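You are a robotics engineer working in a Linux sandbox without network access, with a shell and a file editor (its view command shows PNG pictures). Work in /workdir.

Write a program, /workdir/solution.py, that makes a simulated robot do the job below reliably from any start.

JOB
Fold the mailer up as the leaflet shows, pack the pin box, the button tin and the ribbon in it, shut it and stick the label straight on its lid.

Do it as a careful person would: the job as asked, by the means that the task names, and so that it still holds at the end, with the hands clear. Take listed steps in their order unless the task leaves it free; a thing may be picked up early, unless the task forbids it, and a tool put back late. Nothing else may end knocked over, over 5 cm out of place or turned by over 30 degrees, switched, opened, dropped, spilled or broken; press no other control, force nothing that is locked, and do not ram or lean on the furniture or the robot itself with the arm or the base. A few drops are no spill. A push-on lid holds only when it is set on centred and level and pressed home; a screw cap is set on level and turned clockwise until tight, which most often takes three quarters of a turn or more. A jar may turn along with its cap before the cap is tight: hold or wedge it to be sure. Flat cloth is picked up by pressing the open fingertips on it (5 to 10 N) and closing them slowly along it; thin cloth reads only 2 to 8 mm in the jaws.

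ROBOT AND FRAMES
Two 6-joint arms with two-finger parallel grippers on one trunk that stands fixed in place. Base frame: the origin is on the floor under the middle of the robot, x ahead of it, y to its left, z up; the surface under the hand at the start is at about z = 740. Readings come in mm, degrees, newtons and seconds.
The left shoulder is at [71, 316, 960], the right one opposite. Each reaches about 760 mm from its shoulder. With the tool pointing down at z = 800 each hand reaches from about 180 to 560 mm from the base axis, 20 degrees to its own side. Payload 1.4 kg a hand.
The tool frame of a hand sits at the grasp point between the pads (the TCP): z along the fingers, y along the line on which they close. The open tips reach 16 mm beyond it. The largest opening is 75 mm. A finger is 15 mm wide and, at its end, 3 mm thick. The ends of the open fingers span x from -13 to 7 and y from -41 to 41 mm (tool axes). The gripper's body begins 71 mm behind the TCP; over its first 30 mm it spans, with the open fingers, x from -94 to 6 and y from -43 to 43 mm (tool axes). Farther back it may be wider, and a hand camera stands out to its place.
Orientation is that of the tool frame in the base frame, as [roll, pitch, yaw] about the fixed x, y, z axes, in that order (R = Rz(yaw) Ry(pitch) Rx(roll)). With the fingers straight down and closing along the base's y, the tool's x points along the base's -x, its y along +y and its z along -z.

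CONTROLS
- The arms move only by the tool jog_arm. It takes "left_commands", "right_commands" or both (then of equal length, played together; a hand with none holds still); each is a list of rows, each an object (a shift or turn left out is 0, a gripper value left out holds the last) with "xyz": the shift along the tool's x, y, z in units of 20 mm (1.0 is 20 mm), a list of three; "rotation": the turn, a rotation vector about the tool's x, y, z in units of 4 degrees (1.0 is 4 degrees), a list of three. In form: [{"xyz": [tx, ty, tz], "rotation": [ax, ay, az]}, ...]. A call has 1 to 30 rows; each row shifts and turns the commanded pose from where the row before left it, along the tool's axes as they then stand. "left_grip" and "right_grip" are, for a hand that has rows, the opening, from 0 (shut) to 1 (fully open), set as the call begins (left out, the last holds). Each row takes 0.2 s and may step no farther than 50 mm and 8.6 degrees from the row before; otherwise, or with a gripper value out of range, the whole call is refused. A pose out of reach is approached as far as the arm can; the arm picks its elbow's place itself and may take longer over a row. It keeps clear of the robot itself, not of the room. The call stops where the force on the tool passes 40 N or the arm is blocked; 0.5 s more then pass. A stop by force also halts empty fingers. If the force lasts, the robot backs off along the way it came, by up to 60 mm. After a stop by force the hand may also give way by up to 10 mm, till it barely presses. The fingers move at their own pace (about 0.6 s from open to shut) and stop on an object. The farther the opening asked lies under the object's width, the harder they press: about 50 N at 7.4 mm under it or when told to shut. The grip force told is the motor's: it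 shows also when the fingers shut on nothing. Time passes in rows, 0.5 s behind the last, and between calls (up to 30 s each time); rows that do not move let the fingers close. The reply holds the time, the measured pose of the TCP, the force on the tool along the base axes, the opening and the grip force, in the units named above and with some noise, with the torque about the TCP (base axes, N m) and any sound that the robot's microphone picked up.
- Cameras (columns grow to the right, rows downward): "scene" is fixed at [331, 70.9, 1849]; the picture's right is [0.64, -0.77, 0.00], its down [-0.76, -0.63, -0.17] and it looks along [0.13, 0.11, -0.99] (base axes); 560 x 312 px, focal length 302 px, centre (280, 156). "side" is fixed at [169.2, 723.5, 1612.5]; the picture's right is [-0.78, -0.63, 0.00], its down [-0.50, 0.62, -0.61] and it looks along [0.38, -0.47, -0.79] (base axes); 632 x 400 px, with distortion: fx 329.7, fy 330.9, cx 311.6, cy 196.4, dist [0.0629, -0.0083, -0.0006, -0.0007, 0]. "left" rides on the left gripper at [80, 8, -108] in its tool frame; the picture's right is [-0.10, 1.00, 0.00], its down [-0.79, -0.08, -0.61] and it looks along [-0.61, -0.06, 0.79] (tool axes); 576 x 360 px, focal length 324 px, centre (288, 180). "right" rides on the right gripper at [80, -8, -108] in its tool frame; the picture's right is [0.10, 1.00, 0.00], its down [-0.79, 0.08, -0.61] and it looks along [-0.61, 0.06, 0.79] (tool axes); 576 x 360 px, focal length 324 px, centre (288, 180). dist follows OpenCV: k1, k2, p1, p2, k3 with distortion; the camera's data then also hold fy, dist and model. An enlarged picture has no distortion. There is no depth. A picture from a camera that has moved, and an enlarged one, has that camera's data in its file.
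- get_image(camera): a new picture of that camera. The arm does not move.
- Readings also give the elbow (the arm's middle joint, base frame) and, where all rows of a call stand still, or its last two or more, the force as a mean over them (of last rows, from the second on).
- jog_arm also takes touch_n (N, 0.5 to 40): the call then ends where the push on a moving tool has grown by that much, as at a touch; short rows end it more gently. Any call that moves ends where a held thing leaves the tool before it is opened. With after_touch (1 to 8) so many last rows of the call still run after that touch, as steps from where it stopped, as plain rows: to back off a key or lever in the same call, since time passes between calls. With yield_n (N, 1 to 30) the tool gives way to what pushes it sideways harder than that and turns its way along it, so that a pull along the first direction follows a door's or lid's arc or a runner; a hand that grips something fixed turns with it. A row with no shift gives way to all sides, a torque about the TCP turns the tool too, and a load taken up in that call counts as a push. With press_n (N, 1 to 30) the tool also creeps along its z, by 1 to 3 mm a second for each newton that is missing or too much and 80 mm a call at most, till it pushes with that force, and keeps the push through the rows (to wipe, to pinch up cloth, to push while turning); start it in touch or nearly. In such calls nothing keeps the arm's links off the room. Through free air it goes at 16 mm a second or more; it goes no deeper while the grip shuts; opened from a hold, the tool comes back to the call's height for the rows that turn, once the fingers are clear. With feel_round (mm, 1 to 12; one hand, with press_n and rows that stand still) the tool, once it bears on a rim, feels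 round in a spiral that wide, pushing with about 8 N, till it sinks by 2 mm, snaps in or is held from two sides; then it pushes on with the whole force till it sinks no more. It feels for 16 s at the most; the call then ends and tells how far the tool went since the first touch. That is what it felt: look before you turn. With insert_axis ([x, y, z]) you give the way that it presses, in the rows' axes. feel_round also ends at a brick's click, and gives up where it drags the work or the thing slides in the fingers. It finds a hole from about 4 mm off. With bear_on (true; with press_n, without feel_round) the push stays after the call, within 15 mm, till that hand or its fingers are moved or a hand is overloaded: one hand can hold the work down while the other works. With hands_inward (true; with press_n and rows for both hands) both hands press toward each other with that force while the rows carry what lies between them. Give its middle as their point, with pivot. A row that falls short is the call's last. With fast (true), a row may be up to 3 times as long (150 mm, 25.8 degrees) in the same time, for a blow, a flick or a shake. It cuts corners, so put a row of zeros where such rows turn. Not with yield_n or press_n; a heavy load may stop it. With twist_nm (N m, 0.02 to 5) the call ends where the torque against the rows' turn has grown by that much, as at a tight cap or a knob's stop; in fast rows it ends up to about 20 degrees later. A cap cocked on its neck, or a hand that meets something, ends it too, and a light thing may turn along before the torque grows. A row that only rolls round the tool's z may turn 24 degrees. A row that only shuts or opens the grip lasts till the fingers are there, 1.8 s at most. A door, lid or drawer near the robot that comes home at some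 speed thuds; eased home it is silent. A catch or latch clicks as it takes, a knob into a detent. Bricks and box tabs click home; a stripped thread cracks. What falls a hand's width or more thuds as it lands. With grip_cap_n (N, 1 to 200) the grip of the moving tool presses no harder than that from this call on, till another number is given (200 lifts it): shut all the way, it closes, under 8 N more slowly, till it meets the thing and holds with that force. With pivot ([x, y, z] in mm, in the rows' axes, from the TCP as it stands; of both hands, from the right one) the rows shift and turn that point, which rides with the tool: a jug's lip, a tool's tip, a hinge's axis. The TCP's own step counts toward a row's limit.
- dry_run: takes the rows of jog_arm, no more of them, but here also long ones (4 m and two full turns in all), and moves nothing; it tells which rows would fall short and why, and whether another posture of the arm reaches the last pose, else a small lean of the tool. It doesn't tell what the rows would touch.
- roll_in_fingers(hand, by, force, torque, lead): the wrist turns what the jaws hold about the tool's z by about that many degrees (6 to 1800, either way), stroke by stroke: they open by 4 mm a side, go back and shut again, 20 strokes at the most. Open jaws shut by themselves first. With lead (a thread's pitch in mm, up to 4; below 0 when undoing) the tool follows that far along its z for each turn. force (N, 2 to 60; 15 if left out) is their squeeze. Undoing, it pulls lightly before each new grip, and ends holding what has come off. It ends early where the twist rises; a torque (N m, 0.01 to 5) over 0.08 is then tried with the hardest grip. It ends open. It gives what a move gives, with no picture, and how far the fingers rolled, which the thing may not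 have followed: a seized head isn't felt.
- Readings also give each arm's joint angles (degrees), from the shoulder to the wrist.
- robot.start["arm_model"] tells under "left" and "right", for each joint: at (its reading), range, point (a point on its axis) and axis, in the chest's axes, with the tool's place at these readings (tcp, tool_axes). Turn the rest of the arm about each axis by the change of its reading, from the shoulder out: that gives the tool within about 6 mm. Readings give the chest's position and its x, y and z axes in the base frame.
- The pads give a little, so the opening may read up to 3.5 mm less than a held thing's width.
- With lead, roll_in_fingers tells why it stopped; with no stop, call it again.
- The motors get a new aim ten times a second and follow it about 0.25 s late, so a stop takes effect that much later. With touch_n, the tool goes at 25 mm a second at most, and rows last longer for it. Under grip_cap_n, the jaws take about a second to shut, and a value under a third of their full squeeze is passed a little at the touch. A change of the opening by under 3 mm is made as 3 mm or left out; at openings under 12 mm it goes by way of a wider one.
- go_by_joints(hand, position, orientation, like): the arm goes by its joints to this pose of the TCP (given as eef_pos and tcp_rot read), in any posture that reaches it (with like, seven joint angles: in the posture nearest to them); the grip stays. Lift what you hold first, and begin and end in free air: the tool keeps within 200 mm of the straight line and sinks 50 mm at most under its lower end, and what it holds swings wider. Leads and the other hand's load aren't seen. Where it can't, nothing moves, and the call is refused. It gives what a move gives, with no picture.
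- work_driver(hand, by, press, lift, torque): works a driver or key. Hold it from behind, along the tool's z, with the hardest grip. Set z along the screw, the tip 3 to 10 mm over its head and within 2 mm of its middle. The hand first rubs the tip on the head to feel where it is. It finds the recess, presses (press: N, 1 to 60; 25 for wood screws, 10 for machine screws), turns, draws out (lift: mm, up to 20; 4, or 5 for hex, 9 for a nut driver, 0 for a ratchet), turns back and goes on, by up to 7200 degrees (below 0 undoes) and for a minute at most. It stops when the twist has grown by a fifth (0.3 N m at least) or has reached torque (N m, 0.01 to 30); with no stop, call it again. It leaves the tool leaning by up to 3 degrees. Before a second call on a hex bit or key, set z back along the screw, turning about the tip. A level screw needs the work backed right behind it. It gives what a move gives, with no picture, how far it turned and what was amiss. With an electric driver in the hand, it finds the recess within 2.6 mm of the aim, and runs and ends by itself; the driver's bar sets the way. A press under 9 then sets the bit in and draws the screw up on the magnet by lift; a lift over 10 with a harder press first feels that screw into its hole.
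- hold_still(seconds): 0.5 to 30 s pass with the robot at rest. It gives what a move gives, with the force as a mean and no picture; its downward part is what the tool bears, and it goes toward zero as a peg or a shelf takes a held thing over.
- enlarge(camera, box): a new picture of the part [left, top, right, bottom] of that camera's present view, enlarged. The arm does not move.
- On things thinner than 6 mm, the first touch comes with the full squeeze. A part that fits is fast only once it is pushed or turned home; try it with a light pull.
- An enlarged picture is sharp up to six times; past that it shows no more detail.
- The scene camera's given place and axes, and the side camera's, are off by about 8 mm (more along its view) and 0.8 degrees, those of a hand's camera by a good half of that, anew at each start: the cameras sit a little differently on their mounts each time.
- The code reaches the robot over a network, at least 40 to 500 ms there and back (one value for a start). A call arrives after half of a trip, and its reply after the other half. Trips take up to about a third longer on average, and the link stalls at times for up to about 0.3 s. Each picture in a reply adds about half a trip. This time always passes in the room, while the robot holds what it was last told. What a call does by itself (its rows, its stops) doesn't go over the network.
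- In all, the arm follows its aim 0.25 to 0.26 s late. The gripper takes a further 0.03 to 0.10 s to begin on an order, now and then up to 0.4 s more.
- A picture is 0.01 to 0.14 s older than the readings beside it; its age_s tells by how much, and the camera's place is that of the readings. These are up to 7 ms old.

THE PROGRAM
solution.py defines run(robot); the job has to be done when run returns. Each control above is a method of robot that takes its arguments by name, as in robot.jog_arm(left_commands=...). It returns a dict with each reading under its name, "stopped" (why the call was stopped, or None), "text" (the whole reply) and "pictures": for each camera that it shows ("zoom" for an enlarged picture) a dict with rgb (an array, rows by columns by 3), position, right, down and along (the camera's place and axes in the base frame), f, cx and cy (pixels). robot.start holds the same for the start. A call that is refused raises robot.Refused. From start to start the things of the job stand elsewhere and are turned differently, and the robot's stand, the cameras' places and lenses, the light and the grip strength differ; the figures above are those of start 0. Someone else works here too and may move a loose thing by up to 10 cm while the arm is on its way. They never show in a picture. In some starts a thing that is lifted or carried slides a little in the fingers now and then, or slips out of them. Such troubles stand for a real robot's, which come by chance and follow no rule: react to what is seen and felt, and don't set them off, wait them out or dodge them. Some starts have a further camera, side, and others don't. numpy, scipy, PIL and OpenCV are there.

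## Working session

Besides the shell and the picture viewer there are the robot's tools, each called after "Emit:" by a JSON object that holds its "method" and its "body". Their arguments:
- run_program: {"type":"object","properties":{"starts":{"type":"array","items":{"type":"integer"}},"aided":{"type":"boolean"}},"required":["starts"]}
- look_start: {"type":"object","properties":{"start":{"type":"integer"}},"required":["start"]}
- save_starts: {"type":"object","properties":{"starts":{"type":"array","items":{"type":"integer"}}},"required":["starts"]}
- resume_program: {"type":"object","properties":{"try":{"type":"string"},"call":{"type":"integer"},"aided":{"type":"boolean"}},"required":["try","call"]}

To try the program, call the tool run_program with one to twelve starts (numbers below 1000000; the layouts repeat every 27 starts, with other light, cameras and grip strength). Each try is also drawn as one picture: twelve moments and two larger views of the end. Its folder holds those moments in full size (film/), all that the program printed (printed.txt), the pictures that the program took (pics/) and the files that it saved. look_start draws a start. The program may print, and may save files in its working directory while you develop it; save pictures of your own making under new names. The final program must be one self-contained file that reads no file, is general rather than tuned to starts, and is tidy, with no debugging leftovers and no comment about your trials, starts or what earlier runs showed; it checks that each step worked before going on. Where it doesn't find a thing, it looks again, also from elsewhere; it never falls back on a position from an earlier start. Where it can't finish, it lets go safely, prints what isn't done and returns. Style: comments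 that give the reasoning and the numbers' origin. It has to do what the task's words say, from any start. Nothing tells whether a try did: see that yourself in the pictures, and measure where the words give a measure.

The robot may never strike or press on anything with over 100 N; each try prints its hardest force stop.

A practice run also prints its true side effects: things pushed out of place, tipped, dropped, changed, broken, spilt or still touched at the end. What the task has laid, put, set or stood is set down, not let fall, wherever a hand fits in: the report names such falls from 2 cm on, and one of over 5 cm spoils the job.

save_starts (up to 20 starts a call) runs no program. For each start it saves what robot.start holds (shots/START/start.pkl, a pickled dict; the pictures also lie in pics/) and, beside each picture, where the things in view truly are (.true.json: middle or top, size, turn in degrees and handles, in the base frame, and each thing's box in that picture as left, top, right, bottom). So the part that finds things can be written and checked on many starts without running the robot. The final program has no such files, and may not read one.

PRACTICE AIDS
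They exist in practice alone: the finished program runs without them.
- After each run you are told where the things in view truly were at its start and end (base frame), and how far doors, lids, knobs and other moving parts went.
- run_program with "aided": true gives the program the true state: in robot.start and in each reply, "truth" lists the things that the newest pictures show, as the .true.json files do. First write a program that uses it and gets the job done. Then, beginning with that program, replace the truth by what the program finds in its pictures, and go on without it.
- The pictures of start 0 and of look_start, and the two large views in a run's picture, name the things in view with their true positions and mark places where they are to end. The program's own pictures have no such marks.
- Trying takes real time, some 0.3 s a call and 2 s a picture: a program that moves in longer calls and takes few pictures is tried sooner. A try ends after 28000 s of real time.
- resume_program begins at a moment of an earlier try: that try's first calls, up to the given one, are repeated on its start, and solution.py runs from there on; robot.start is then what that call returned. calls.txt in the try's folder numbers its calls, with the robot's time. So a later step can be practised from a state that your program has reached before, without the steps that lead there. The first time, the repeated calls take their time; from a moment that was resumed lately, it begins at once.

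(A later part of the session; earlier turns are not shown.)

```bash
cd /workdir && cat src/work.py src/dev.py
```

```text
# ---------------------------------------------------------------------------------------------- strokes
# A stroke is written for the mailer's right side, in its frame, and mirrored for the left. Each comes in several
# variants (mostly ways to lean the hand), and the one is taken that the arm reaches with the most room.

def lean(toward, tilt, camera):
    """Tool axes: fingers down, the camera's side at one heading, and then the hand leaned toward another."""
    return turn(vec(-sin(toward), cos(toward), 0), tilt) @ axes(-Z, x=vec(cos(camera), sin(camera), 0))


class Key:
    """One moment of a stroke. The inner face of one fingertip (finger: its side of the tool's y) is at point."""

    def __init__(self, point, R, width, finger=0, push=(0, 0, 0), angles=None):
        self.point, self.R, self.width, self.finger, self.push, self.angles = vec(*point), R, width, finger, vec(*push), angles or {}
        self.behind = 0                         # how far behind the fingertips the push acts

    def moved(self, by, **changes):
        key = copy.copy(self)
        key.__dict__.update(changes, point=self.point + by)
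        return key

    def back(self, mm):
        return self.moved(-mm * self.R[:, 2], push=0 * Z)

    def placed(self, M, side):
        """The pose between the fingertips, the push, and where on the tool that acts."""
        flip, contact = vec(side, 1, 1), self.finger * self.width / 2 * Y
        T = pose(flip * (self.point - self.R @ contact), flip[:, None] * self.R * vec(1, side, 1))
        return M @ T, M[:3, :3] @ (flip * self.push), side * contact - self.behind * Z


class Stroke:
    """A variant of a stroke for one arm. make(**how) gives its keys; cost ranks it among the others."""

    def __init__(self, arm, side, make, how, cost, touch):
        self.arm, self.side, self.make, self.how, self.cost, self.touch = arm, side, make, how, cost, [on_side(name, side) for name in touch]
        self.shapes, self.why = None, {}

    @property
    def keys(self):
        return self.make(**self.how)


def variants(arms, make, touch, side=None, **ranges):
    """Strokes for all combinations of the ranges {name: {value: cost}}, the cheapest first."""
    out = [Stroke(arm, side or arm.side, make, dict(zip(ranges, values)), sum(r[v] for r, v in zip(ranges.values(), values)), touch)
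           for arm in arms for values in itertools.product(*ranges.values())]
    return sorted(out, key=lambda stroke: stroke.cost)


def around(best, step, below, above, cost=1.0):
    return {best + i * step: cost * abs(i) ** 1.3 for i in range(-below, above + 1)}


def crowding(spare):
    """Cost of having little room: none from 10 mm on, and steep where the model shows a touch."""
    return 0.4 * max(0, 10 - spare) + 2 * max(0, -spare)


class Bench:
    """The robot, the mailer and the things around it."""

    def __init__(self, body, mailer, things):
        self.body, self.mailer, self.things = body, mailer, things
        self.holder = None                      # the stroke of a hand that has the mailer in its jaws

    def follow_holder(self):
        """The mailer goes where the hand that holds it goes."""
        if self.holder:
            held, now = self.holder.keys[3].placed(np.eye(4), self.holder.side)[0], self.holder.arm.now
            yaw = heading((now @ inv(held))[:, 1]) - 90
            self.mailer = Mailer(on_table(*(now[:3, 3] - turn(Z, yaw) @ held[:3, 3])[:2], yaw), self.mailer.angles)

    def shape(self, arm):
        return Shape(arm, arm.aim_q, 75 * arm.grip)

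    def examine(self, stroke, least):
        """Find the stroke's postures and the room that they leave; give up once it is under least."""
        arm, stroke.shapes, stroke.why, q = stroke.arm, [], {}, None
        for key in stroke.keys:
            T, push, contact = key.placed(self.mailer.M, stroke.side)
            q, left = arm.solve(T) if q is None else arm.follow(T, q)
            found = {'reach': 2 * arm.room(q) - 3 - 3 * left}
            if found['reach'] >= least and np.linalg.norm(push) > 2:
                # The robot checks the posture that it is aimed at, which under a push lies far from the true one.
                aimed = arm.strained(q, push, contact)
                stroke.shapes.append(Shape(arm, aimed - arm.bend(aimed), key.width))
                found['aim'] = min(stroke.shapes[-1].from_trunk() - 8, 2 * arm.room(aimed))
            if min(found.values()) >= least:
                stroke.shapes.append(Shape(arm, q, key.width))
                found.update(Space(self.things, self.mailer.folded(key.angles, stroke.side), stroke.touch).margins(stroke.shapes[-1]))
            stroke.why = {name: min(found.get(name, 99), stroke.why.get(name, 99)) for name in {*found, *stroke.why}}
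            if min(found.values()) < least:
                break
        return min(stroke.why.values())

    def ranked(self, strokes, beside=(), count=1):
        """The best few of the strokes, with their scores, while the other arm passes through the shapes beside."""
        found = []
        for stroke in strokes:
            limit = found[count - 1][0] if len(found) >= count else 40
            if stroke.cost >= limit:
                break
            least = max(-8, np.interp(limit - stroke.cost, [0, 4, 52], [10, 0, -20]))
            spare = self.examine(stroke, least)
            for other in beside:
                if spare >= least:
                    stroke.why['arm'] = min([shape.from_arm(other) - 8 for shape in stroke.shapes] + [stroke.why.get('arm', 99)])
                    spare = min(spare, stroke.why['arm'])
            if spare >= least:
                found = sorted(found + [(stroke.cost + crowding(spare), stroke)], key=lambda pair: pair[0])
        return found[:count]

    def choose(self, strokes, what):
        self.follow_holder()
        found = self.ranked(strokes, [self.shape(arm) for arm in self.body.arms if arm.push.any()])
        if not found:
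            note('FAILED ' + what, *strokes[:4])
            raise Trouble(f'no hand has room to {what}')
        note(what, found[0][1])
        return found[0][1]

    def choose_pair(self, strokes, helpers, what):
        """A stroke, and one of helpers(stroke) for the other hand."""
        best = None
        for score, stroke in self.ranked(strokes, count=5):
            if best and score >= best[0] - 1:
                break
            for extra, helper in self.ranked(helpers(stroke), stroke.shapes):
                if not best or score + extra < best[0]:
                    best = score + extra, stroke, helper
        if not best:
            note('FAILED ' + what, *strokes[:4])
            raise Trouble(f'the hands have no room to {what}')
        note(what, *best[1:])
        return best[1:]

    def bring(self, stroke, load):
        """To the stroke's first key, with something in the jaws."""
        arm, key = stroke.arm, stroke.keys[0]
        arm.load = load
        try:
            space = Space(self.things, self.mailer, other=self.shape(self.body.other(arm)))
            self.body.play({arm: space.route(arm, arm.solve(key.placed(self.mailer.M, stroke.side)[0])[0], key.width, key.width)})
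        finally:
            arm.load = 0

    def travel(self, arm, T, width):
        """Through free air to T, clear of everything known; the jaws go to width on the way."""
        q, left = arm.solve(T)
        if left > 6:
            raise Trouble(f'the {arm.name} arm cannot reach {T[:3, 3].round()}')
        space = Space(self.things, self.mailer, other=self.shape(self.body.other(arm)))
        rows = space.route(arm, q, 75 * arm.grip, width)
        if abs(width - 75 * arm.grip) > 1 and len(rows) > 1:
            self.body.play({arm: rows[:len(rows) // 2]})
            rows = rows[len(rows) // 2:]
        arm.grip = width / 75
        self.body.play({arm: rows}, grip_cap_n=200)

    def rest(self, *arms):
        """High and to its own side, where an arm hides little and its camera sees the mailer between the fingers."""
        for arm in arms:
            place = vec(250, self.mailer.M[1, 3] / 2 - arm.side * 410, 1000)
            toward = heading(apply(self.mailer.M, 20 * Y) - place)
            T = pose(place, lean(toward, 10, toward + 180 + 4 * arm.side))
            if np.dot(gap(T, arm.aim), (1, 8)) > 60 or arm.grip < 1:
                self.travel(arm, T, 75)

    def close_up(self, camera, pts, margin=30):
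        """An enlarged picture of these points, with its camera's calibrated place."""
        pic, arm = Picture(self.body.robot.start['pictures'][camera]), getattr(self.body, camera, None)
        pic.T = arm.tool(arm.q) @ arm.mount if arm else self.scene
        px, pad = pic.pixels(pts), margin * pic.f / np.linalg.norm(pts.mean(0) - pic.T[:3, 3])
        half = pic.size * np.clip(((np.ptp(px, axis=0) / 2 + pad) / pic.size).max(), 1 / 12, 1 / 2)
        middle = np.clip((px.min(0) + px.max(0)) / 2, half, pic.size - half)
        zoom = self.body.look(camera, np.r_[middle - half, middle + half])
        zoom.T, zoom.doubts = pic.T, vec(2, 2, 2, 0.5, 0.5, 0.5) if arm else np.full(6, 1e-3)
        return zoom

    def survey(self, **folded):
        """Look at the mailer from above and from both sides. folded: other angles that a crease may well have."""
        self.rest(*self.body.arms)
        guess = self.mailer
        pics = [self.close_up(camera, guess.points(PANELS)) for camera in ('scene', 'left', 'right')]
        doubts = np.r_[15, 15, 6, 3, [25 if name in folded else 6 for name in RIM.names[1:]]]
        self.mailer = RIM.fit(guess, doubts, pics)[0]
        surveyed(self, guess, folded, pics)

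    def begin(self, stroke, alone=False):
        """To the stroke's first key. The other arm, if it has nothing to do, makes room."""
        other = self.body.other(stroke.arm)
        if not other.push.any():
            self.rest(other)
        key = stroke.keys[0]
        self.travel(stroke.arm, key.placed(self.mailer.M, stroke.side)[0], key.width)

    def rows(self, stroke, keys, mm, deg):
        arm = stroke.arm
        out, A, q, push = [], arm.aim, arm.aim_q, arm.push
        for key in keys:
            B, next_push, arm.contact = key.placed(self.mailer.M, stroke.side)
            d, a = gap(A, B)
            n = int(max(d / mm, a / deg, np.linalg.norm(next_push - push) / 5) * 0.999) + 1
            for t in np.arange(1, n + 1) / n:
                q, left = arm.follow(between(A, B, t), q)
                if left > 8:
                    raise Trouble(f'the {arm.name} arm cannot reach {B[:3, 3].round()}')
                out.append(np.r_[q, push + t * (next_push - push)])
            A, push = B, next_push
        return out

    def go(self, stroke, *keys, mm=15, deg=6, squeeze=0, **options):
        """Along straight lines through the keys, with the jaws as the first has them."""
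        stroke.arm.grip = max(0, keys[0].width - squeeze) / 75
        self.body.play({stroke.arm: self.rows(stroke, keys, mm, deg)}, **options)

    def insist(self, stroke, *keys, within=3, **options):
        """As go, against card that pushes back: at each key the push grows till the fingertip is there. True if it is."""
        extra = np.zeros(3)
        for key in keys:
            for _ in range(6):
                self.go(stroke, *[key.moved(0, push=key.push + extra)] * 2, mm=8, **options)
                frame = self.mailer.M[:3, :3] * vec(stroke.side, 1, 1)
                miss = (key.point - self.fingertip(stroke, key.finger)) * vec(0, 1, 1)
                if np.linalg.norm(miss) < within:
                    break
                extra += 0.8 * stroke.arm.force_for(frame @ miss) @ frame
                extra /= max(1, np.linalg.norm(extra) / 8)
            peek(self, f'{_} {key.point} {key.push + extra}', stroke, key.finger)
            if np.linalg.norm(miss) > 3 * within:
                return False
        return True

    def felt(self, stroke):
        return stroke.arm.felt @ self.mailer.M[:3, :3] * vec(stroke.side, 1, 1)

    def poise(self, stroke, *keys):
        """As go, but ending in free air and as exactly as the joints allow."""
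        self.go(stroke, *keys)
        self.body.settle(stroke.arm)

    def fingertip(self, stroke, finger=0):
        """Where a fingertip is, in the stroke's own frame."""
        p = apply(stroke.arm.now, stroke.side * finger * stroke.arm.width / 2 * Y)
        return apply(inv(self.mailer.M), p) * vec(stroke.side, 1, 1)

import pickle, os, sys
DIGITS = 0; WANT = ['F', 'B']
np.set_printoptions(suppress=True, precision=1, linewidth=200)
class Counting:
    def __init__(self, robot): self.r, self.n, self.start, self.Refused = robot, 0, robot.start, robot.Refused
    def __getattr__(self, k):
        f = getattr(self.r, k)
        def g(**kw):
            self.n += 1
            self.last = f(**kw)
            for t in self.last.get('truth', []): TRUTH[t['name']] = t
            if k in ('jog_arm', 'hold_still', 'go_by_joints'):
                for l in self.last['text'].splitlines():
                    if not (l.startswith(('time', 'chest', 'stops so')) or 'joints allow' in l or any(l.split(':')[0].endswith(e) for e in ('eef_pos', 'tcp_rot', 'force', 'moment', 'width', 'angles', 'elbow'))): print(f'   ({self.n})', l[:250])
            return self.last
        return g
def save(body, tag, **kw):
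    r = body.robot; body.wait(); body.robot = None
    pickle.dump(dict(body=body.__dict__ and {k: v for k, v in body.__dict__.items() if k not in ('left', 'right', 'arms')}, left=body.left.__dict__ | {'chain': body.left.chain.__dict__}, right=body.right.__dict__ | {'chain': body.right.chain.__dict__}, n=r.n, start=r.start, **kw), open(f'{tag}.pkl', 'wb'))
    body.robot = r
    print('SAVED', tag, 'call', r.n)
def load(robot, path):
    d = pickle.load(open(path, 'rb'))
    r = Counting(robot); r.n = d['n']; r.start = d['start']
    body = Body(r); body.__dict__.update(d['body']); body.robot = r
    for a in body.arms:
        ch = a.chain; ch.__dict__.update(d[a.name]['chain']); a.__dict__.update(d[a.name]); a.chain = ch
    return body, d
SHORT = {'front wall': 'F', 'back wall': 'B', 'lid': 'LID', 'tuck flap': 'T', 'right front ear': 'rfe', 'left front ear': 'lfe', 'right back ear': 'rbe', 'left back ear': 'lbe', 'right outer wall': 'RO', 'left outer wall': 'LO', 'right wall top': 'RT', 'left wall top': 'LT', 'right inner wall': 'RI', 'left inner wall': 'LI', 'right lid wing': 'rw', 'left lid wing': 'lw'}
def snap(body, M, tag='', at=(0, 30, 30), size=170, cams=('side',), more=False):
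    r = body.robot; seen = {}; ns = []
    for cam in cams:
        if cam in ('left', 'right'):
            rep = r.get_image(camera=cam)
        else:
            pic = Picture(r.start['pictures'][cam]); p = apply(M, at)
            c = pic.pixels(p); s = size * pic.f / np.linalg.norm(p - pic.T[:3, 3]); k = pic.size[0] / pic.size[1]
            rep = r.enlarge(camera=cam, box=[int(v) for v in np.clip([c[0] - s * k, c[1] - s, c[0] + s * k, c[1] + s], 0, np.tile(pic.size, 2))])
        ns.append(r.n)
        for p in rep.get('pictures', {}).values(): cv2.imwrite(f's{ns[0]:03d}_{cam}.jpg', p['rgb'][..., ::-1])
        for t in rep.get('truth', []): seen[t['name']] = t
    s = ' '.join(f"{v}={seen['mailer ' + k]['now']:.{DIGITS}f}" for k, v in SHORT.items() if 'mailer ' + k in seen and abs(seen['mailer ' + k]['now']) >= .5)
    if 'mailer' in seen:
        m = seen['mailer']; e = inv(M) @ CORR @ true_M(seen); s += f" | M {e[0, 3]:.1f} {e[1, 3]:.1f} {heading(e[:, 0]):.1f}" + (f" tilt {m['tilt']}" if m['tilt'] else '')
    print(f'[{ns[0]}] {tag}: {s}', body.heard); body.heard = ''
    return seen
def say(a, M, tag=''):
    print('   ', tag, a.name, 'now', apply(inv(M), a.now[:3, 3]), 'aim', apply(inv(M), a.aim[:3, 3]), 'F', M[:3, :3].T @ a.force, 'w', a.width, 'q', a.q.round())
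def true_M(seen):
    a = seen['mailer']; ang = {k: seen['mailer ' + k]['now'] for k in PANELS if 'mailer ' + k in seen}
    def known(k): return k == 'floor' or (k in ang and known(PANELS[k].parent))
    ks = [k for k in ang if known(PANELS[k].parent)]; m = Mailer(np.eye(4), ang)
    def res(x):
        M = on_table(*x); out = [x - vec(*a['centre'][:2], a['yaw'])]
        for k in ks:
            F = M @ m.frames[PANELS[k].parent]; e = apply(inv(F), seen['mailer ' + k]['pivot']) - PANELS[k].hinge
            out.append([e @ PANELS[k].out] + ([e @ PANELS[k].axis] if 'ear' not in k and 'wing' not in k else []))
        return np.concatenate(out)
    return on_table(*least_squares(res, vec(*a['centre'][:2], a['yaw']), loss='soft_l1').x)
def note(what, *strokes):
    for s in strokes: print('  *', what, s.arm.name, str(getattr(s, 'info', {k: np.round(v).astype(int).tolist() for k, v in s.how.items()})).replace('\n', '').replace('.', '').replace('  ', ''), {k: round(v) for k, v in s.why.items() if v < 15})
PEEK = dict(at=(0, 30, 30), size=170, cams=('side', 'scene'))
def peek(bench, tag, stroke=None, finger=0, update=False, **kw):
    if stroke: tag += f' tip {bench.fingertip(stroke, finger)} w {stroke.arm.width} f {bench.mailer.M[:3, :3].T @ stroke.arm.felt * vec(stroke.side, 1, 1)}'
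    seen = snap(bench.body, bench.mailer.M, tag, **{**PEEK, **kw, **({'more': bench.mailer} if update else {})})
    if update and 'mailer' in seen:
        bench.mailer = Mailer(CORR @ true_M(seen), {**bench.mailer.angles, **{k: seen['mailer ' + k]['now'] for k in SHORT if 'mailer ' + k in seen}})
    return seen
def block(T, size):
    g = [np.linspace(-s / 2, s / 2, int(s / 15) + 2) for s in size[:2]] + [np.linspace(0, size[2], int(size[2] / 15) + 2)]
    p = np.array(list(itertools.product(*g)))
    return apply(T, p[(np.abs(p[:, 0]) == size[0] / 2) | (np.abs(p[:, 1]) == size[1] / 2) | (p[:, 2] == size[2])])
def resume(robot, path):
    body, d = load(robot, '/workdir/runs/' + path)
    for a in body.arms:
        if 'wanted' not in d[a.name]: a.wanted = a.aim_q
    bench = Bench(body, Mailer(d['M'], d.get('angles')), things_of(2, CORR)); bench.scene = d.get('scene')
    if isinstance(d.get('things'), dict): bench.things = {n: Thing(*v) for n, v in d['things'].items()}
    return bench, d
def keep(bench, tag, **kw):
    save(bench.body, tag, M=bench.mailer.M, angles=bench.mailer.angles, things={n: (t.T, t.size, t.berth) for n, t in bench.things.items()}, scene=bench.scene, **kw)
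CORR = on_table(343.8, -8, -85.61) @ inv(on_table(342.1, -5, -85.69))
def true_things(th, C=np.eye(4)):
    at = lambda n, z=0: C @ shifted(on_table(*th[n]['centre'][:2], th[n]['yaw']), z * Z)
    out = {n: Thing(at(n, 8), ITEMS[n], 3) for n in ITEMS}
    a, b = (vec(*th[n]['centre']) for n in ('button tin', 'ribbon'))
    out['board'] = Thing(C @ on_table(*(a + b)[:2] / 2, heading(b - a) + 90), (100, 230, 8), 4)
    out['feeder'] = Thing(at('label') @ pose(43 * Y), (120, 118, 75))
    return out
def things_of(i, C=np.eye(4)):
    import json, glob
    return true_things({t['name']: t for t in json.load(open(glob.glob(f'/workdir/shots/{i}/pics/*scene.true.json')[0]))['things']}, C)

TRUTH = {}
def true_mailer(guess):
    return Mailer(CORR @ true_M({k: v for k, v in TRUTH.items() if k == 'mailer'}), {**guess.angles, **{k: TRUTH['mailer ' + k]['now'] for k in SHORT if 'mailer ' + k in TRUTH}})
def compare(m, t):
    e = inv(t.M) @ m.M
    return f"err {e[0, 3]:.1f} {e[1, 3]:.1f} {heading(e[:, 0]):.1f} tip {np.degrees(-e[2, 1]):.0f} | " + ' '.join(f'{v}={m.angles[k]:.0f}' + (f'({t.angles[k]:.0f})' if abs(m.angles[k] - t.angles[k]) > 2.5 else '') for k, v in SHORT.items() if max(abs(m.angles[k]), abs(t.angles[k])) > 3)
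def surveyed(bench, guess, folded, pics):
    t = true_mailer(guess) if 'mailer' in TRUTH else bench.mailer; n = bench.body.robot.n
    pickle.dump(dict(guess=(guess.M, guess.angles), true=(t.M, t.angles), folded=folded, pics=[{k: v for k, v in p.__dict__.items() if k != 'edges'} for p in pics]), open(f'v{n:04d}.pkl', 'wb'))
    print(f'<{n}> at {bench.mailer.M[:2, 3].round()} {heading(bench.mailer.M[:, 0]):.0f}', compare(bench.mailer, t))
def place_scene(bench):
    bench.rest(*bench.body.arms); bench.scene = Picture(bench.body.robot.start['pictures']['scene']).T
    pic = bench.close_up('scene', bench.mailer.points(PANELS), 50); pic.doubts = vec(8, 8, 16, 1, 1, 1)
    _, (bench.scene,), agree = RIM.fit(bench.mailer, np.full(20, 1e-3), [pic]); print('scene', agree, (inv(pic.T) @ bench.scene)[:3, 3])
def zoom(bench, cam, at, size=12):
    pic = bench.close_up(cam, apply(bench.mailer.M, [at]), size); cv2.imwrite(f's{bench.body.robot.n:03d}_z.jpg', pic.rgb[..., ::-1])
def look(bench):
    bench.survey()
    if TRUTH: bench.mailer = Mailer(true_mailer(bench.mailer).M, bench.mailer.angles)
def items(bench):
    M = inv(bench.mailer.M) @ CORR
    print('    ', ' | '.join(f"{n} {apply(M, TRUTH[n]['centre']).round()} yaw {wrap(TRUTH[n]['yaw'] + heading(M[:, 0])):.0f} tilt {TRUTH[n]['tilt']}" for n in (*ITEMS, 'label') if n in TRUTH))
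def only_lid():
    for k in list(SHORT):
        if k not in ('lid', 'tuck flap') and 'wing' not in k: del SHORT[k]
def lpeek(bench, stroke, tag):
    peek(bench, tag, stroke, at=bench.fingertip(stroke) * vec(stroke.side, 1, 1) + 20 * Y, size=70, cams=('side', stroke.arm.name))
    t = TRUTH.get('label'); M = inv(bench.mailer.M) @ CORR
    if t: print('     label', apply(M, t['centre']).round(), round(wrap(t['yaw'] + heading(M[:, 0]))), {k: v for k, v in t.items() if k not in ('name', 'centre', 'box', 'yaw')})
```

```bash
cd /workdir && cat src/fold.py
```

```text
# ---------------------------------------------------------------------------------------------- folding

SIDE_PANELS = ['right outer wall', 'right wall top', 'right inner wall']
FARTHEST = 155          # a crease ends at 150 degrees, and a wall has to be bent that far to stay upright
SPRING = 0.025          # N mm with which a crease pushes back, per mm of its length and degree past where it rests


def finger_toward(R, direction):
    return int(np.sign(R[:, 1] @ direction))


class Crease:
    """A panel's crease in a stroke's frame, at the place `along` it (u or v of the flat blank).

    A finger that comes from the side reaches `depth` mm past the panel's side edge."""

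    def __init__(self, mailer, name, side, along, depth=0):
        panel, flip = PANELS[on_side(name, side)], vec(side, 1, 1)
        F = inv(mailer.M) @ mailer.frames[panel.parent]
        self.name, self.rest, self.spring, self.depth = name, mailer.angles[on_side(name, side)], SPRING * panel.length, depth
        self.point = flip * apply(F, panel.hinge + flip * np.abs(panel.axis) * along)
        self.flat, self.up = flip * (F[:3, :3] @ panel.out), flip * F[:3, 2]

    def outward(self, deg):
        return cos(deg) * self.flat + sin(deg) * self.up

    def standoff(self, deg, R):
        """From the middle of the card to between the tips of shut fingers that touch it."""
        x, y, z = self.outward(deg + 90) @ R
        return CARD / 2 + max(max(6 * x, np.interp(back, FINGER_BACK, FINGER_HEEL) * x) + np.interp(back, FINGER_BACK, FINGER_THICK) * abs(y) - back * z
                              for back in (0, self.depth))

    def key(self, deg, radius, R, lean_on=0.0):
        """Shut fingers hold the panel at this angle. A crease gives way by half of what it is bent beyond 10 degrees."""
        force = self.spring * max(0, deg - max(self.rest, (deg - 10) / 2)) / radius
        point = self.point + radius * self.outward(deg) - self.standoff(deg, R) * self.outward(deg + 90)
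        return Key(point, R, 0, 0, force * (self.outward(deg + 90) - lean_on * self.outward(deg)), {self.name: max(deg, self.rest)})

    def polar(self, point, R):
        """Angle of the panel and radius that fingertips at point stand for."""
        a, b = (point - self.point) @ self.flat, (point - self.point) @ self.up
        deg, radius = wrap(heading((a, b)) - 90) + 90, np.hypot(a, b)
        return deg + np.degrees(self.standoff(deg + 8, R) / radius), radius


def holding(u, v, toward, tilt, roll=0, width=0, force=20, during=({},)):
    """The fingertips press on the card, while the creases pass through the angles of during."""
    R = lean(toward, tilt, toward + roll)
    down = Key((u, v, CARD + 6 * abs(R[2, 0]) + 3 * abs(R[2, 1])), R, width)
    keys = [down.back(45).moved(10 * Z), down.moved(8 * Z), down]
    return keys + [down.moved(0, push=-force * Z, angles=angles) for angles in during] + [keys[0].moved(0, angles=during[-1])]


def hold(bench, stroke, alone=False):
    keys = stroke.keys
    bench.begin(stroke, alone)
    bench.poise(stroke, keys[1])
    bench.go(stroke, *keys[2:4], mm=4)


def let_go(bench, stroke):
    bench.go(stroke, *stroke.keys[2::-1])


def slide(bench, goal):
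    """Press on an outer wall and take the blank along: the pads grip card twice as well as the table does."""
    D = inv(bench.mailer.M) @ goal

    def make(toward, tilt, u):
        keys = holding(u, -8, toward, tilt, width=56, force=10)[:4]
        start = pose(keys[3].point, keys[3].R)
        way_there = (D @ start - start)[:3, 3]
        drag = keys[3].push + 4.5 * way_there / max(np.linalg.norm(way_there), 10)
        carried = [Key(T[:3, 3], T[:3, :3], 56, push=drag) for T in (between(start, D @ start, t) for t in (0, 0.5, 1))]
        return keys + carried + [Key(apply(D, key.point), D[:3, :3] @ key.R, 56, push=key.push) for key in keys[::-1]]

    headings = {base + off: abs(off) / 10 for base in (0, 180) for off in (0, -20, 20, -40, 40)}
    stroke = bench.choose(variants(bench.body.arms, make, (), side=1, toward=headings, tilt=around(0, 15, 1, 2), u={124: 0, -124: 0}), 'slide the blank')
    hold(bench, stroke, alone=True)
    keys, arm = stroke.keys, stroke.arm
    pressed = arm.now; peek(bench, 'pressed', stroke)
    bench.go(stroke, *keys[4:7], mm=12, deg=5); peek(bench, f'slid {keys[6].point}', stroke)
    bench.go(stroke, *keys[7:9]); peek(bench, f'eased', stroke)
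    bench.go(stroke, *keys[9:])
    bench.mailer = Mailer(goal, bench.mailer.angles)


def crack(bench, side, name, edge, v):
    """Lift the edge (at u = edge) of a small flat panel off the table, where nothing can get under it.

    One fingertip presses on the card behind the crease and the other stands on the table at the edge. The jaws close,
    but not so far that the first could slide over the crease, and the hand tips about it. A third of that stays."""
    length = edge - PANELS[name].at
    span = min(length + 10, 64)

    def make(deg, tilt):
        R = turn(Y, 3) @ lean(-90, tilt, -90)
        pivot, inner = vec(edge - span, v, CARD + 6 * sin(abs(tilt))), finger_toward(R, -X)
        down = Key(pivot - 7 * X, R, span + 11, inner)
        tipped = [Key(pivot - 2 * X, turn(Y, -a) @ R, span, inner, -20 * Z, {name: a}) for a in np.linspace(0, deg, 4)]
        return [down.moved(45 * Z), down.moved(5 * Z), down.moved(0, push=-3 * Z)] + tipped + [tipped[-1].back(25).moved(25 * Z, width=75)]

    stroke = bench.choose(variants(bench.body.arms, make, [name], side, deg=around(60 if length < 50 else 50, 7, 4, 0, 2), tilt=around(0, 8, 1, 3, 1.5)), 'lift the ' + on_side(name, side))
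    _, near, down, *tipped, away = stroke.keys
    bench.begin(stroke)
    bench.poise(stroke, near)
    bench.go(stroke, down, mm=2)
    bench.go(stroke, *[tipped[0].moved(0, push=down.push)] * 2, grip_cap_n=13)
    bench.go(stroke, tipped[0])
    bench.go(stroke, tipped[0], *tipped, deg=12, mm=40, squeeze=span - length + 5, fast=True)
    peek(bench, 'tipped', stroke, down.finger)
    bench.go(stroke, tipped[-1].moved(0, width=75, push=0 * Z), away, grip_cap_n=200)
    bench.mailer = bench.mailer.folded({name: stays(stroke.how['deg'])}, side)


def floor_holders(bench, arm, v, during):
    return variants([arm], lambda **how: holding(during=during, force=16, **how), (), v=around(v, 12, 1, 1), u=around(60, 20, 1, 1),
                    toward=around(-10, 15, 2, 1), tilt=around(34, 8, 2, 1), roll=around(0, 30, 2, 0, 0.3))


def by_ear(name, deg, ear_deg, slant, camera):
    """The jaws hold a wall's ear, coming from slant degrees above the ear's own direction."""
    f, ear = PANELS[name].out[1], 'right ' + name.replace('wall', 'ear')
    angles = {name: deg, ear: ear_deg}
    F = about(PANELS[name].hinge, PANELS[name].axis, deg) @ about(PANELS[ear].hinge, PANELS[ear].axis, ear_deg)
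    return Key(apply(F, (110, f * 85, CARD / 2)), F[:3, :3] @ axes(-way(f * slant), camera * f * way(f * slant - 90)), CARD,
               push=-np.interp(deg, [100, 130, 155], [4, 7, 11]) * Z, angles=angles)


def stays(deg):
    """What stays of a fold that was held for some seconds."""
    return 0.63 * (deg - 10)


def wall_stroke(bench, name, arm, slant, camera, goal=FARTHEST):
    """How far one grip can take a wall. The ear's crease is a free joint on the way: bend it as the arm needs."""
    touch = [name, 'right ' + name.replace('wall', 'ear')]
    rest, ear_rest = (bench.mailer.angles[on_side(part, arm.side)] for part in touch)

    def opened(deg, ear_deg, ear_lies):
        key = by_ear(name, deg, ear_deg, slant, camera).moved(0, width=44, push=0 * Z)
        key.point[2] = max(key.point[2], 4 + 22 * abs(key.R[2, 1]))
        return [key.moved(42 * turn(PANELS[name].axis, deg) @ vec(cos(ear_lies), 0, sin(ear_lies))), key]

    def fits(*keys):
        return bench.examine(Stroke(arm, arm.side, lambda: keys, {}, 0, touch), 3) >= 3

    for cost, deg, ear_deg in sorted((late / 5 + abs(bent) / 15, rest + late, ear_rest + bent) for late in (0, 6, 12) for bent in (0, 12, -12, 24, -24)):
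        if fits(by_ear(name, deg, ear_deg, slant, camera), *opened(deg, ear_deg, ear_rest)):
            break
    else:
        return None
    path = [(deg, ear_deg)]
    for deg in np.linspace(deg, goal, int((goal - deg) / 9) + 2)[1:]:
        # Past upright the ear's lower edge meets the flat side wall unless the ear is bent back.
        most = np.interp(deg, [85, 100, 126, FARTHEST], [65, 14, -2, -48])
        wish = min(most - 4, np.interp(deg, [90, FARTHEST], [ear_rest, -52]))
        steps = sorted(path[-1][1] + vec(0, 7, -7, 14, -14, -20), key=lambda ear_deg: abs(ear_deg - wish))
        ear_deg = next((e for e in steps if -70 < e < most and fits(by_ear(name, deg, e, slant, camera))), None)
        if ear_deg is None:
            break
        path.append((deg, ear_deg))
    home = [step for step in path if step[0] > stays(path[-1][0]) - 3][::-1]
    keys = opened(*path[0], ear_rest) + [by_ear(name, *step, slant, camera) for step in path + home] + opened(*home[-1], home[-1][1])[::-1]
    stroke = Stroke(arm, arm.side, lambda: keys, {}, cost + (goal - path[-1][0]) / 4, touch)
    stroke.info = slant, camera, np.array(path).T.round()
    return stroke if stays(path[-1][0]) > min(rest + 6, 88) else None


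def turn_wall(bench, name, goal):
    """The jaws take the wall by an ear and turn it about its crease, which needs no second hand."""
    raised = [arm for arm in bench.body.arms if bench.mailer.angles[name] + bench.mailer.angles[f'{arm.name} {name.replace("wall", "ear")}'] > 8]
    strokes = [wall_stroke(bench, name, arm, slant, camera, goal) for arm in raised for slant in range(0, 66, 8) for camera in (1, -1)]
    stroke = bench.choose(sorted(filter(None, strokes), key=lambda stroke: stroke.cost), 'fold the ' + name)
    keys = stroke.keys
    top = int(np.argmax([key.angles[name] for key in keys]))
    bench.begin(stroke, alone=True)
    bench.poise(stroke, keys[1])
    bench.go(stroke, *[keys[2].moved(0, push=-1 * Z)] * 3, squeeze=CARD); peek(bench, 'shut', stroke)
    bench.go(stroke, *keys[2:top + 1], squeeze=CARD)
    bench.body.wait(7); peek(bench, 'held', stroke)
    bench.go(stroke, *keys[top:-2], squeeze=CARD)
    bench.go(stroke, keys[-2], *keys[-2:])
    bench.mailer = bench.mailer.folded({**keys[-1].angles, name: stays(keys[top].angles[name])}, stroke.side)


def by_front_wall(bench, arm, during=({},)):
    """The jaws take the front wall from above, stand it upright and press the mailer down by it."""
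    wall, rest = PANELS['front wall'], bench.mailer.angles['front wall']

    def make(u, tilt):
        def at(deg, width, force=0, angles=None):
            point = apply(about(wall.hinge, wall.axis, deg), (u, -88, CARD / 2))
            return Key(point, turn(wall.axis, deg - 90) @ lean(0, tilt, 0), width, push=-force * Z, angles={'front wall': deg, **(angles or {})})
        return [at(rest, 36).back(55), at(rest, 36), at(rest, CARD)] + [at(90, CARD, 9, angles) for angles in during]

    return variants([arm], make, ['front wall'], u=around(55, 10, 3, 1), tilt=around(42, 8, 4, 0, 2))


def take_hold(bench, stroke):
    above, around_it, shut, upright = stroke.keys[:4]
    bench.begin(stroke)
    bench.poise(stroke, around_it)
    bench.go(stroke, *[shut] * 3, squeeze=CARD)
    bench.go(stroke, upright, squeeze=CARD)
    bench.mailer, bench.holder = bench.mailer.folded(upright.angles, stroke.side), stroke
    bench.follow_holder()


def release(bench):
    stroke, bench.holder = bench.holder, None
    above, around_it, shut = stroke.keys[:3]
    bench.go(stroke, shut, squeeze=CARD)
    bench.go(stroke, around_it, around_it, above)
    bench.mailer = bench.mailer.folded(above.angles, stroke.side)


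def carry(bench, goal):
    """Slide the mailer over the table by the wall that is held."""
    stroke = bench.holder
    upright = stroke.keys[3]
    bench.go(stroke, upright.moved(0, push=-Z), squeeze=CARD)
    bench.mailer = Mailer(goal, bench.mailer.angles)
    bench.go(stroke, upright.moved(0, push=-Z), squeeze=CARD)
    bench.go(stroke, upright, squeeze=CARD)
    bench.follow_holder()


def fold_ear(bench, arm, name, most=140):
    """Shut fingers sweep an ear in. They keep low and bear down on it, as the least outward force would unfold its wall."""
    f = PANELS[PANELS[name].parent].out[1]
    crease = Crease(bench.mailer, name, arm.side, f * 59)

    def make(toward, tilt):
        R = lean(toward, tilt, toward - 90)
        behind = crease.key(crease.rest, 36, R).moved(-14 * crease.outward(crease.rest + 90))
        sweep = [crease.key(deg, 37, R, lean_on=-np.interp(deg, [90, 125], [0, 0.4])) for deg in np.linspace(crease.rest, most, 7)]
        sweep = [key.moved(0, push=0.85 * key.push - 0.45 * np.linalg.norm(key.push) * Z) for key in sweep]
        home = [crease.key(deg, radius, R).moved(0, push=0 * Z, angles={name: max(deg, 85)}) for deg, radius in ((most - 20, 37), (90, 38), (60, 43))]
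        return [behind.moved(40 * X + 20 * Z), behind] + sweep + home + [home[-1].back(50)]

    stroke = bench.choose(variants([arm], make, [name], toward=around(-20 if f > 0 else -5, 8, 2, 1), tilt=around(56, 6, 2, 0)), 'fold the ' + name)
    keys = stroke.keys
    bench.begin(stroke)
    bench.poise(stroke, keys[1])
    bench.go(stroke, *keys[2:9], mm=10)
    bench.body.wait(5); peek(bench, f'{keys[8].point} {keys[8].push}', stroke)
    bench.go(stroke, *keys[9:], mm=10)
    bench.mailer = bench.mailer.folded({name: 85}, arm.side)


def raise_side(bench, arm):
    """Shut fingers lift the inner wall's edge, slide on to the outer wall and push that upright."""
    names = SIDE_PANELS
    crease = Crease(bench.mailer, names[0], arm.side, 0)

    def make(toward, tilt, roll):
        R = lean(toward, tilt, toward + roll)
        keys = [Key((u, 0, z), R, 0) for u, z in ((255, 45), (235, 5), (198, 5), (188, 30), (155, 40))]
        keys += [crease.key(deg, 42, R) for deg in (65, 80, 90)]
        return keys + [Key((u, 0, z), R, 0, angles={names[0]: 50}) for u, z in ((150, 45), (190, 90))]

    stroke = bench.choose(variants([arm], make, names, toward=around(0, 15, 2, 2), tilt=around(55, 6, 2, 0), roll=around(-90, 30, 0, 2)), 'raise the ' + names[0])
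    keys = stroke.keys
    bench.begin(stroke)
    bench.poise(stroke, keys[1])
    bench.go(stroke, *keys[2:8], mm=10)
    bench.body.wait(4); peek(bench, f'{keys[7].point}', stroke)
    bench.go(stroke, *keys[8:])
    bench.mailer = bench.mailer.folded({names[0]: 50}, arm.side)


def straddle(outer, top, inner, height, radius, force, pitch, v):
    """One fingertip on the outer wall at this height, the other on the inner wall at this radius."""
    angles = dict(zip(SIDE_PANELS, (outer, top, inner)))
    frames = Mailer(np.eye(4), angles).frames
    a, b = (apply(frames[name], vec(PANELS[name].at + r, 0, 0)) for name, r in ((SIDE_PANELS[0], height), (SIDE_PANELS[2], radius)))
    R = turn(Y, heading((a[0] - b[0], b[2] - a[2]))) @ lean(-90, pitch, -90)
    return Key((a + b) / 2 + v * Y, R, np.linalg.norm(a - b), angles=angles, push=-force * Z)


LATCHED = dict(zip(SIDE_PANELS + ['right front ear', 'right back ear', 'front wall', 'back wall'], (90, 80, 100, 90, 90, 90, 90)))


def roll_side(bench, arm):
    """One fingertip backs the outer wall while the other takes the inner wall over and down.

    That leaves the tab above its slot, as the narrow wall top bends less than the inner wall. So the palm presses on
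    the wall top, and the hand twists till the inner fingertip has the tab home; shut jaws would hold it back."""
    def pressing(twist, force, lift=0, width=15):
        T = about(vec(89.5, 0, 65), Y, -twist) @ pose(vec(89.5, 25, 12 + lift), lean(-90, 44, -90))
        return Key(T[:3, 3], T[:3, :3], width, push=-force * Z, angles=LATCHED).moved(0, behind=PALM)

    def make(pitch, v):
        keys = [straddle(*step, pitch, v) for step in (
            (80, 10, 40, 48, 40, 0), (83, 30, 60, 48, 40, 2), (85, 45, 75, 46, 40, 2), (86, 55, 90, 33, 40, 3), (88, 65, 100, 22, 42, 3))]
        return [keys[0].moved(by * X, angles={}) for by in (110, 60)] + keys + [pressing(7, 16), pressing(0, 0, 10, 40), pressing(0, 0, 70, 40)]

    stroke = bench.choose(variants([arm], make, list(LATCHED)[:5], pitch=around(42, 6, 4, 0), v=around(15, 8, 3, 0)), 'roll the side')
    *rolling, _, opened, away = stroke.keys
    bench.begin(stroke)
    for key in rolling[2:]:
        bench.go(stroke, key, mm=8)
    bench.body.heard = ''
    for force in (15, 18, 20):
        bench.go(stroke, *[pressing(0, 0, 8)] * 3)
        bench.go(stroke, pressing(-3, 4), *[pressing(-3, 10)] * 3, *[pressing(0, force)] * 5, mm=3)
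        for twist in (6, 12, 16, 16, 8, 18):
            bench.go(stroke, *[pressing(twist, force)] * 4, deg=2)
            if 'click' in bench.body.heard:
                break
        heard = bench.body.heard; peek(bench, f'{twist} {force}', stroke)
        bench.go(stroke, pressing(4, 0), pressing(0, 0, 4))
        if 'click' in heard:
            break
    bench.go(stroke, opened, opened, away)
    bench.mailer = bench.mailer.folded(LATCHED, arm.side)
```

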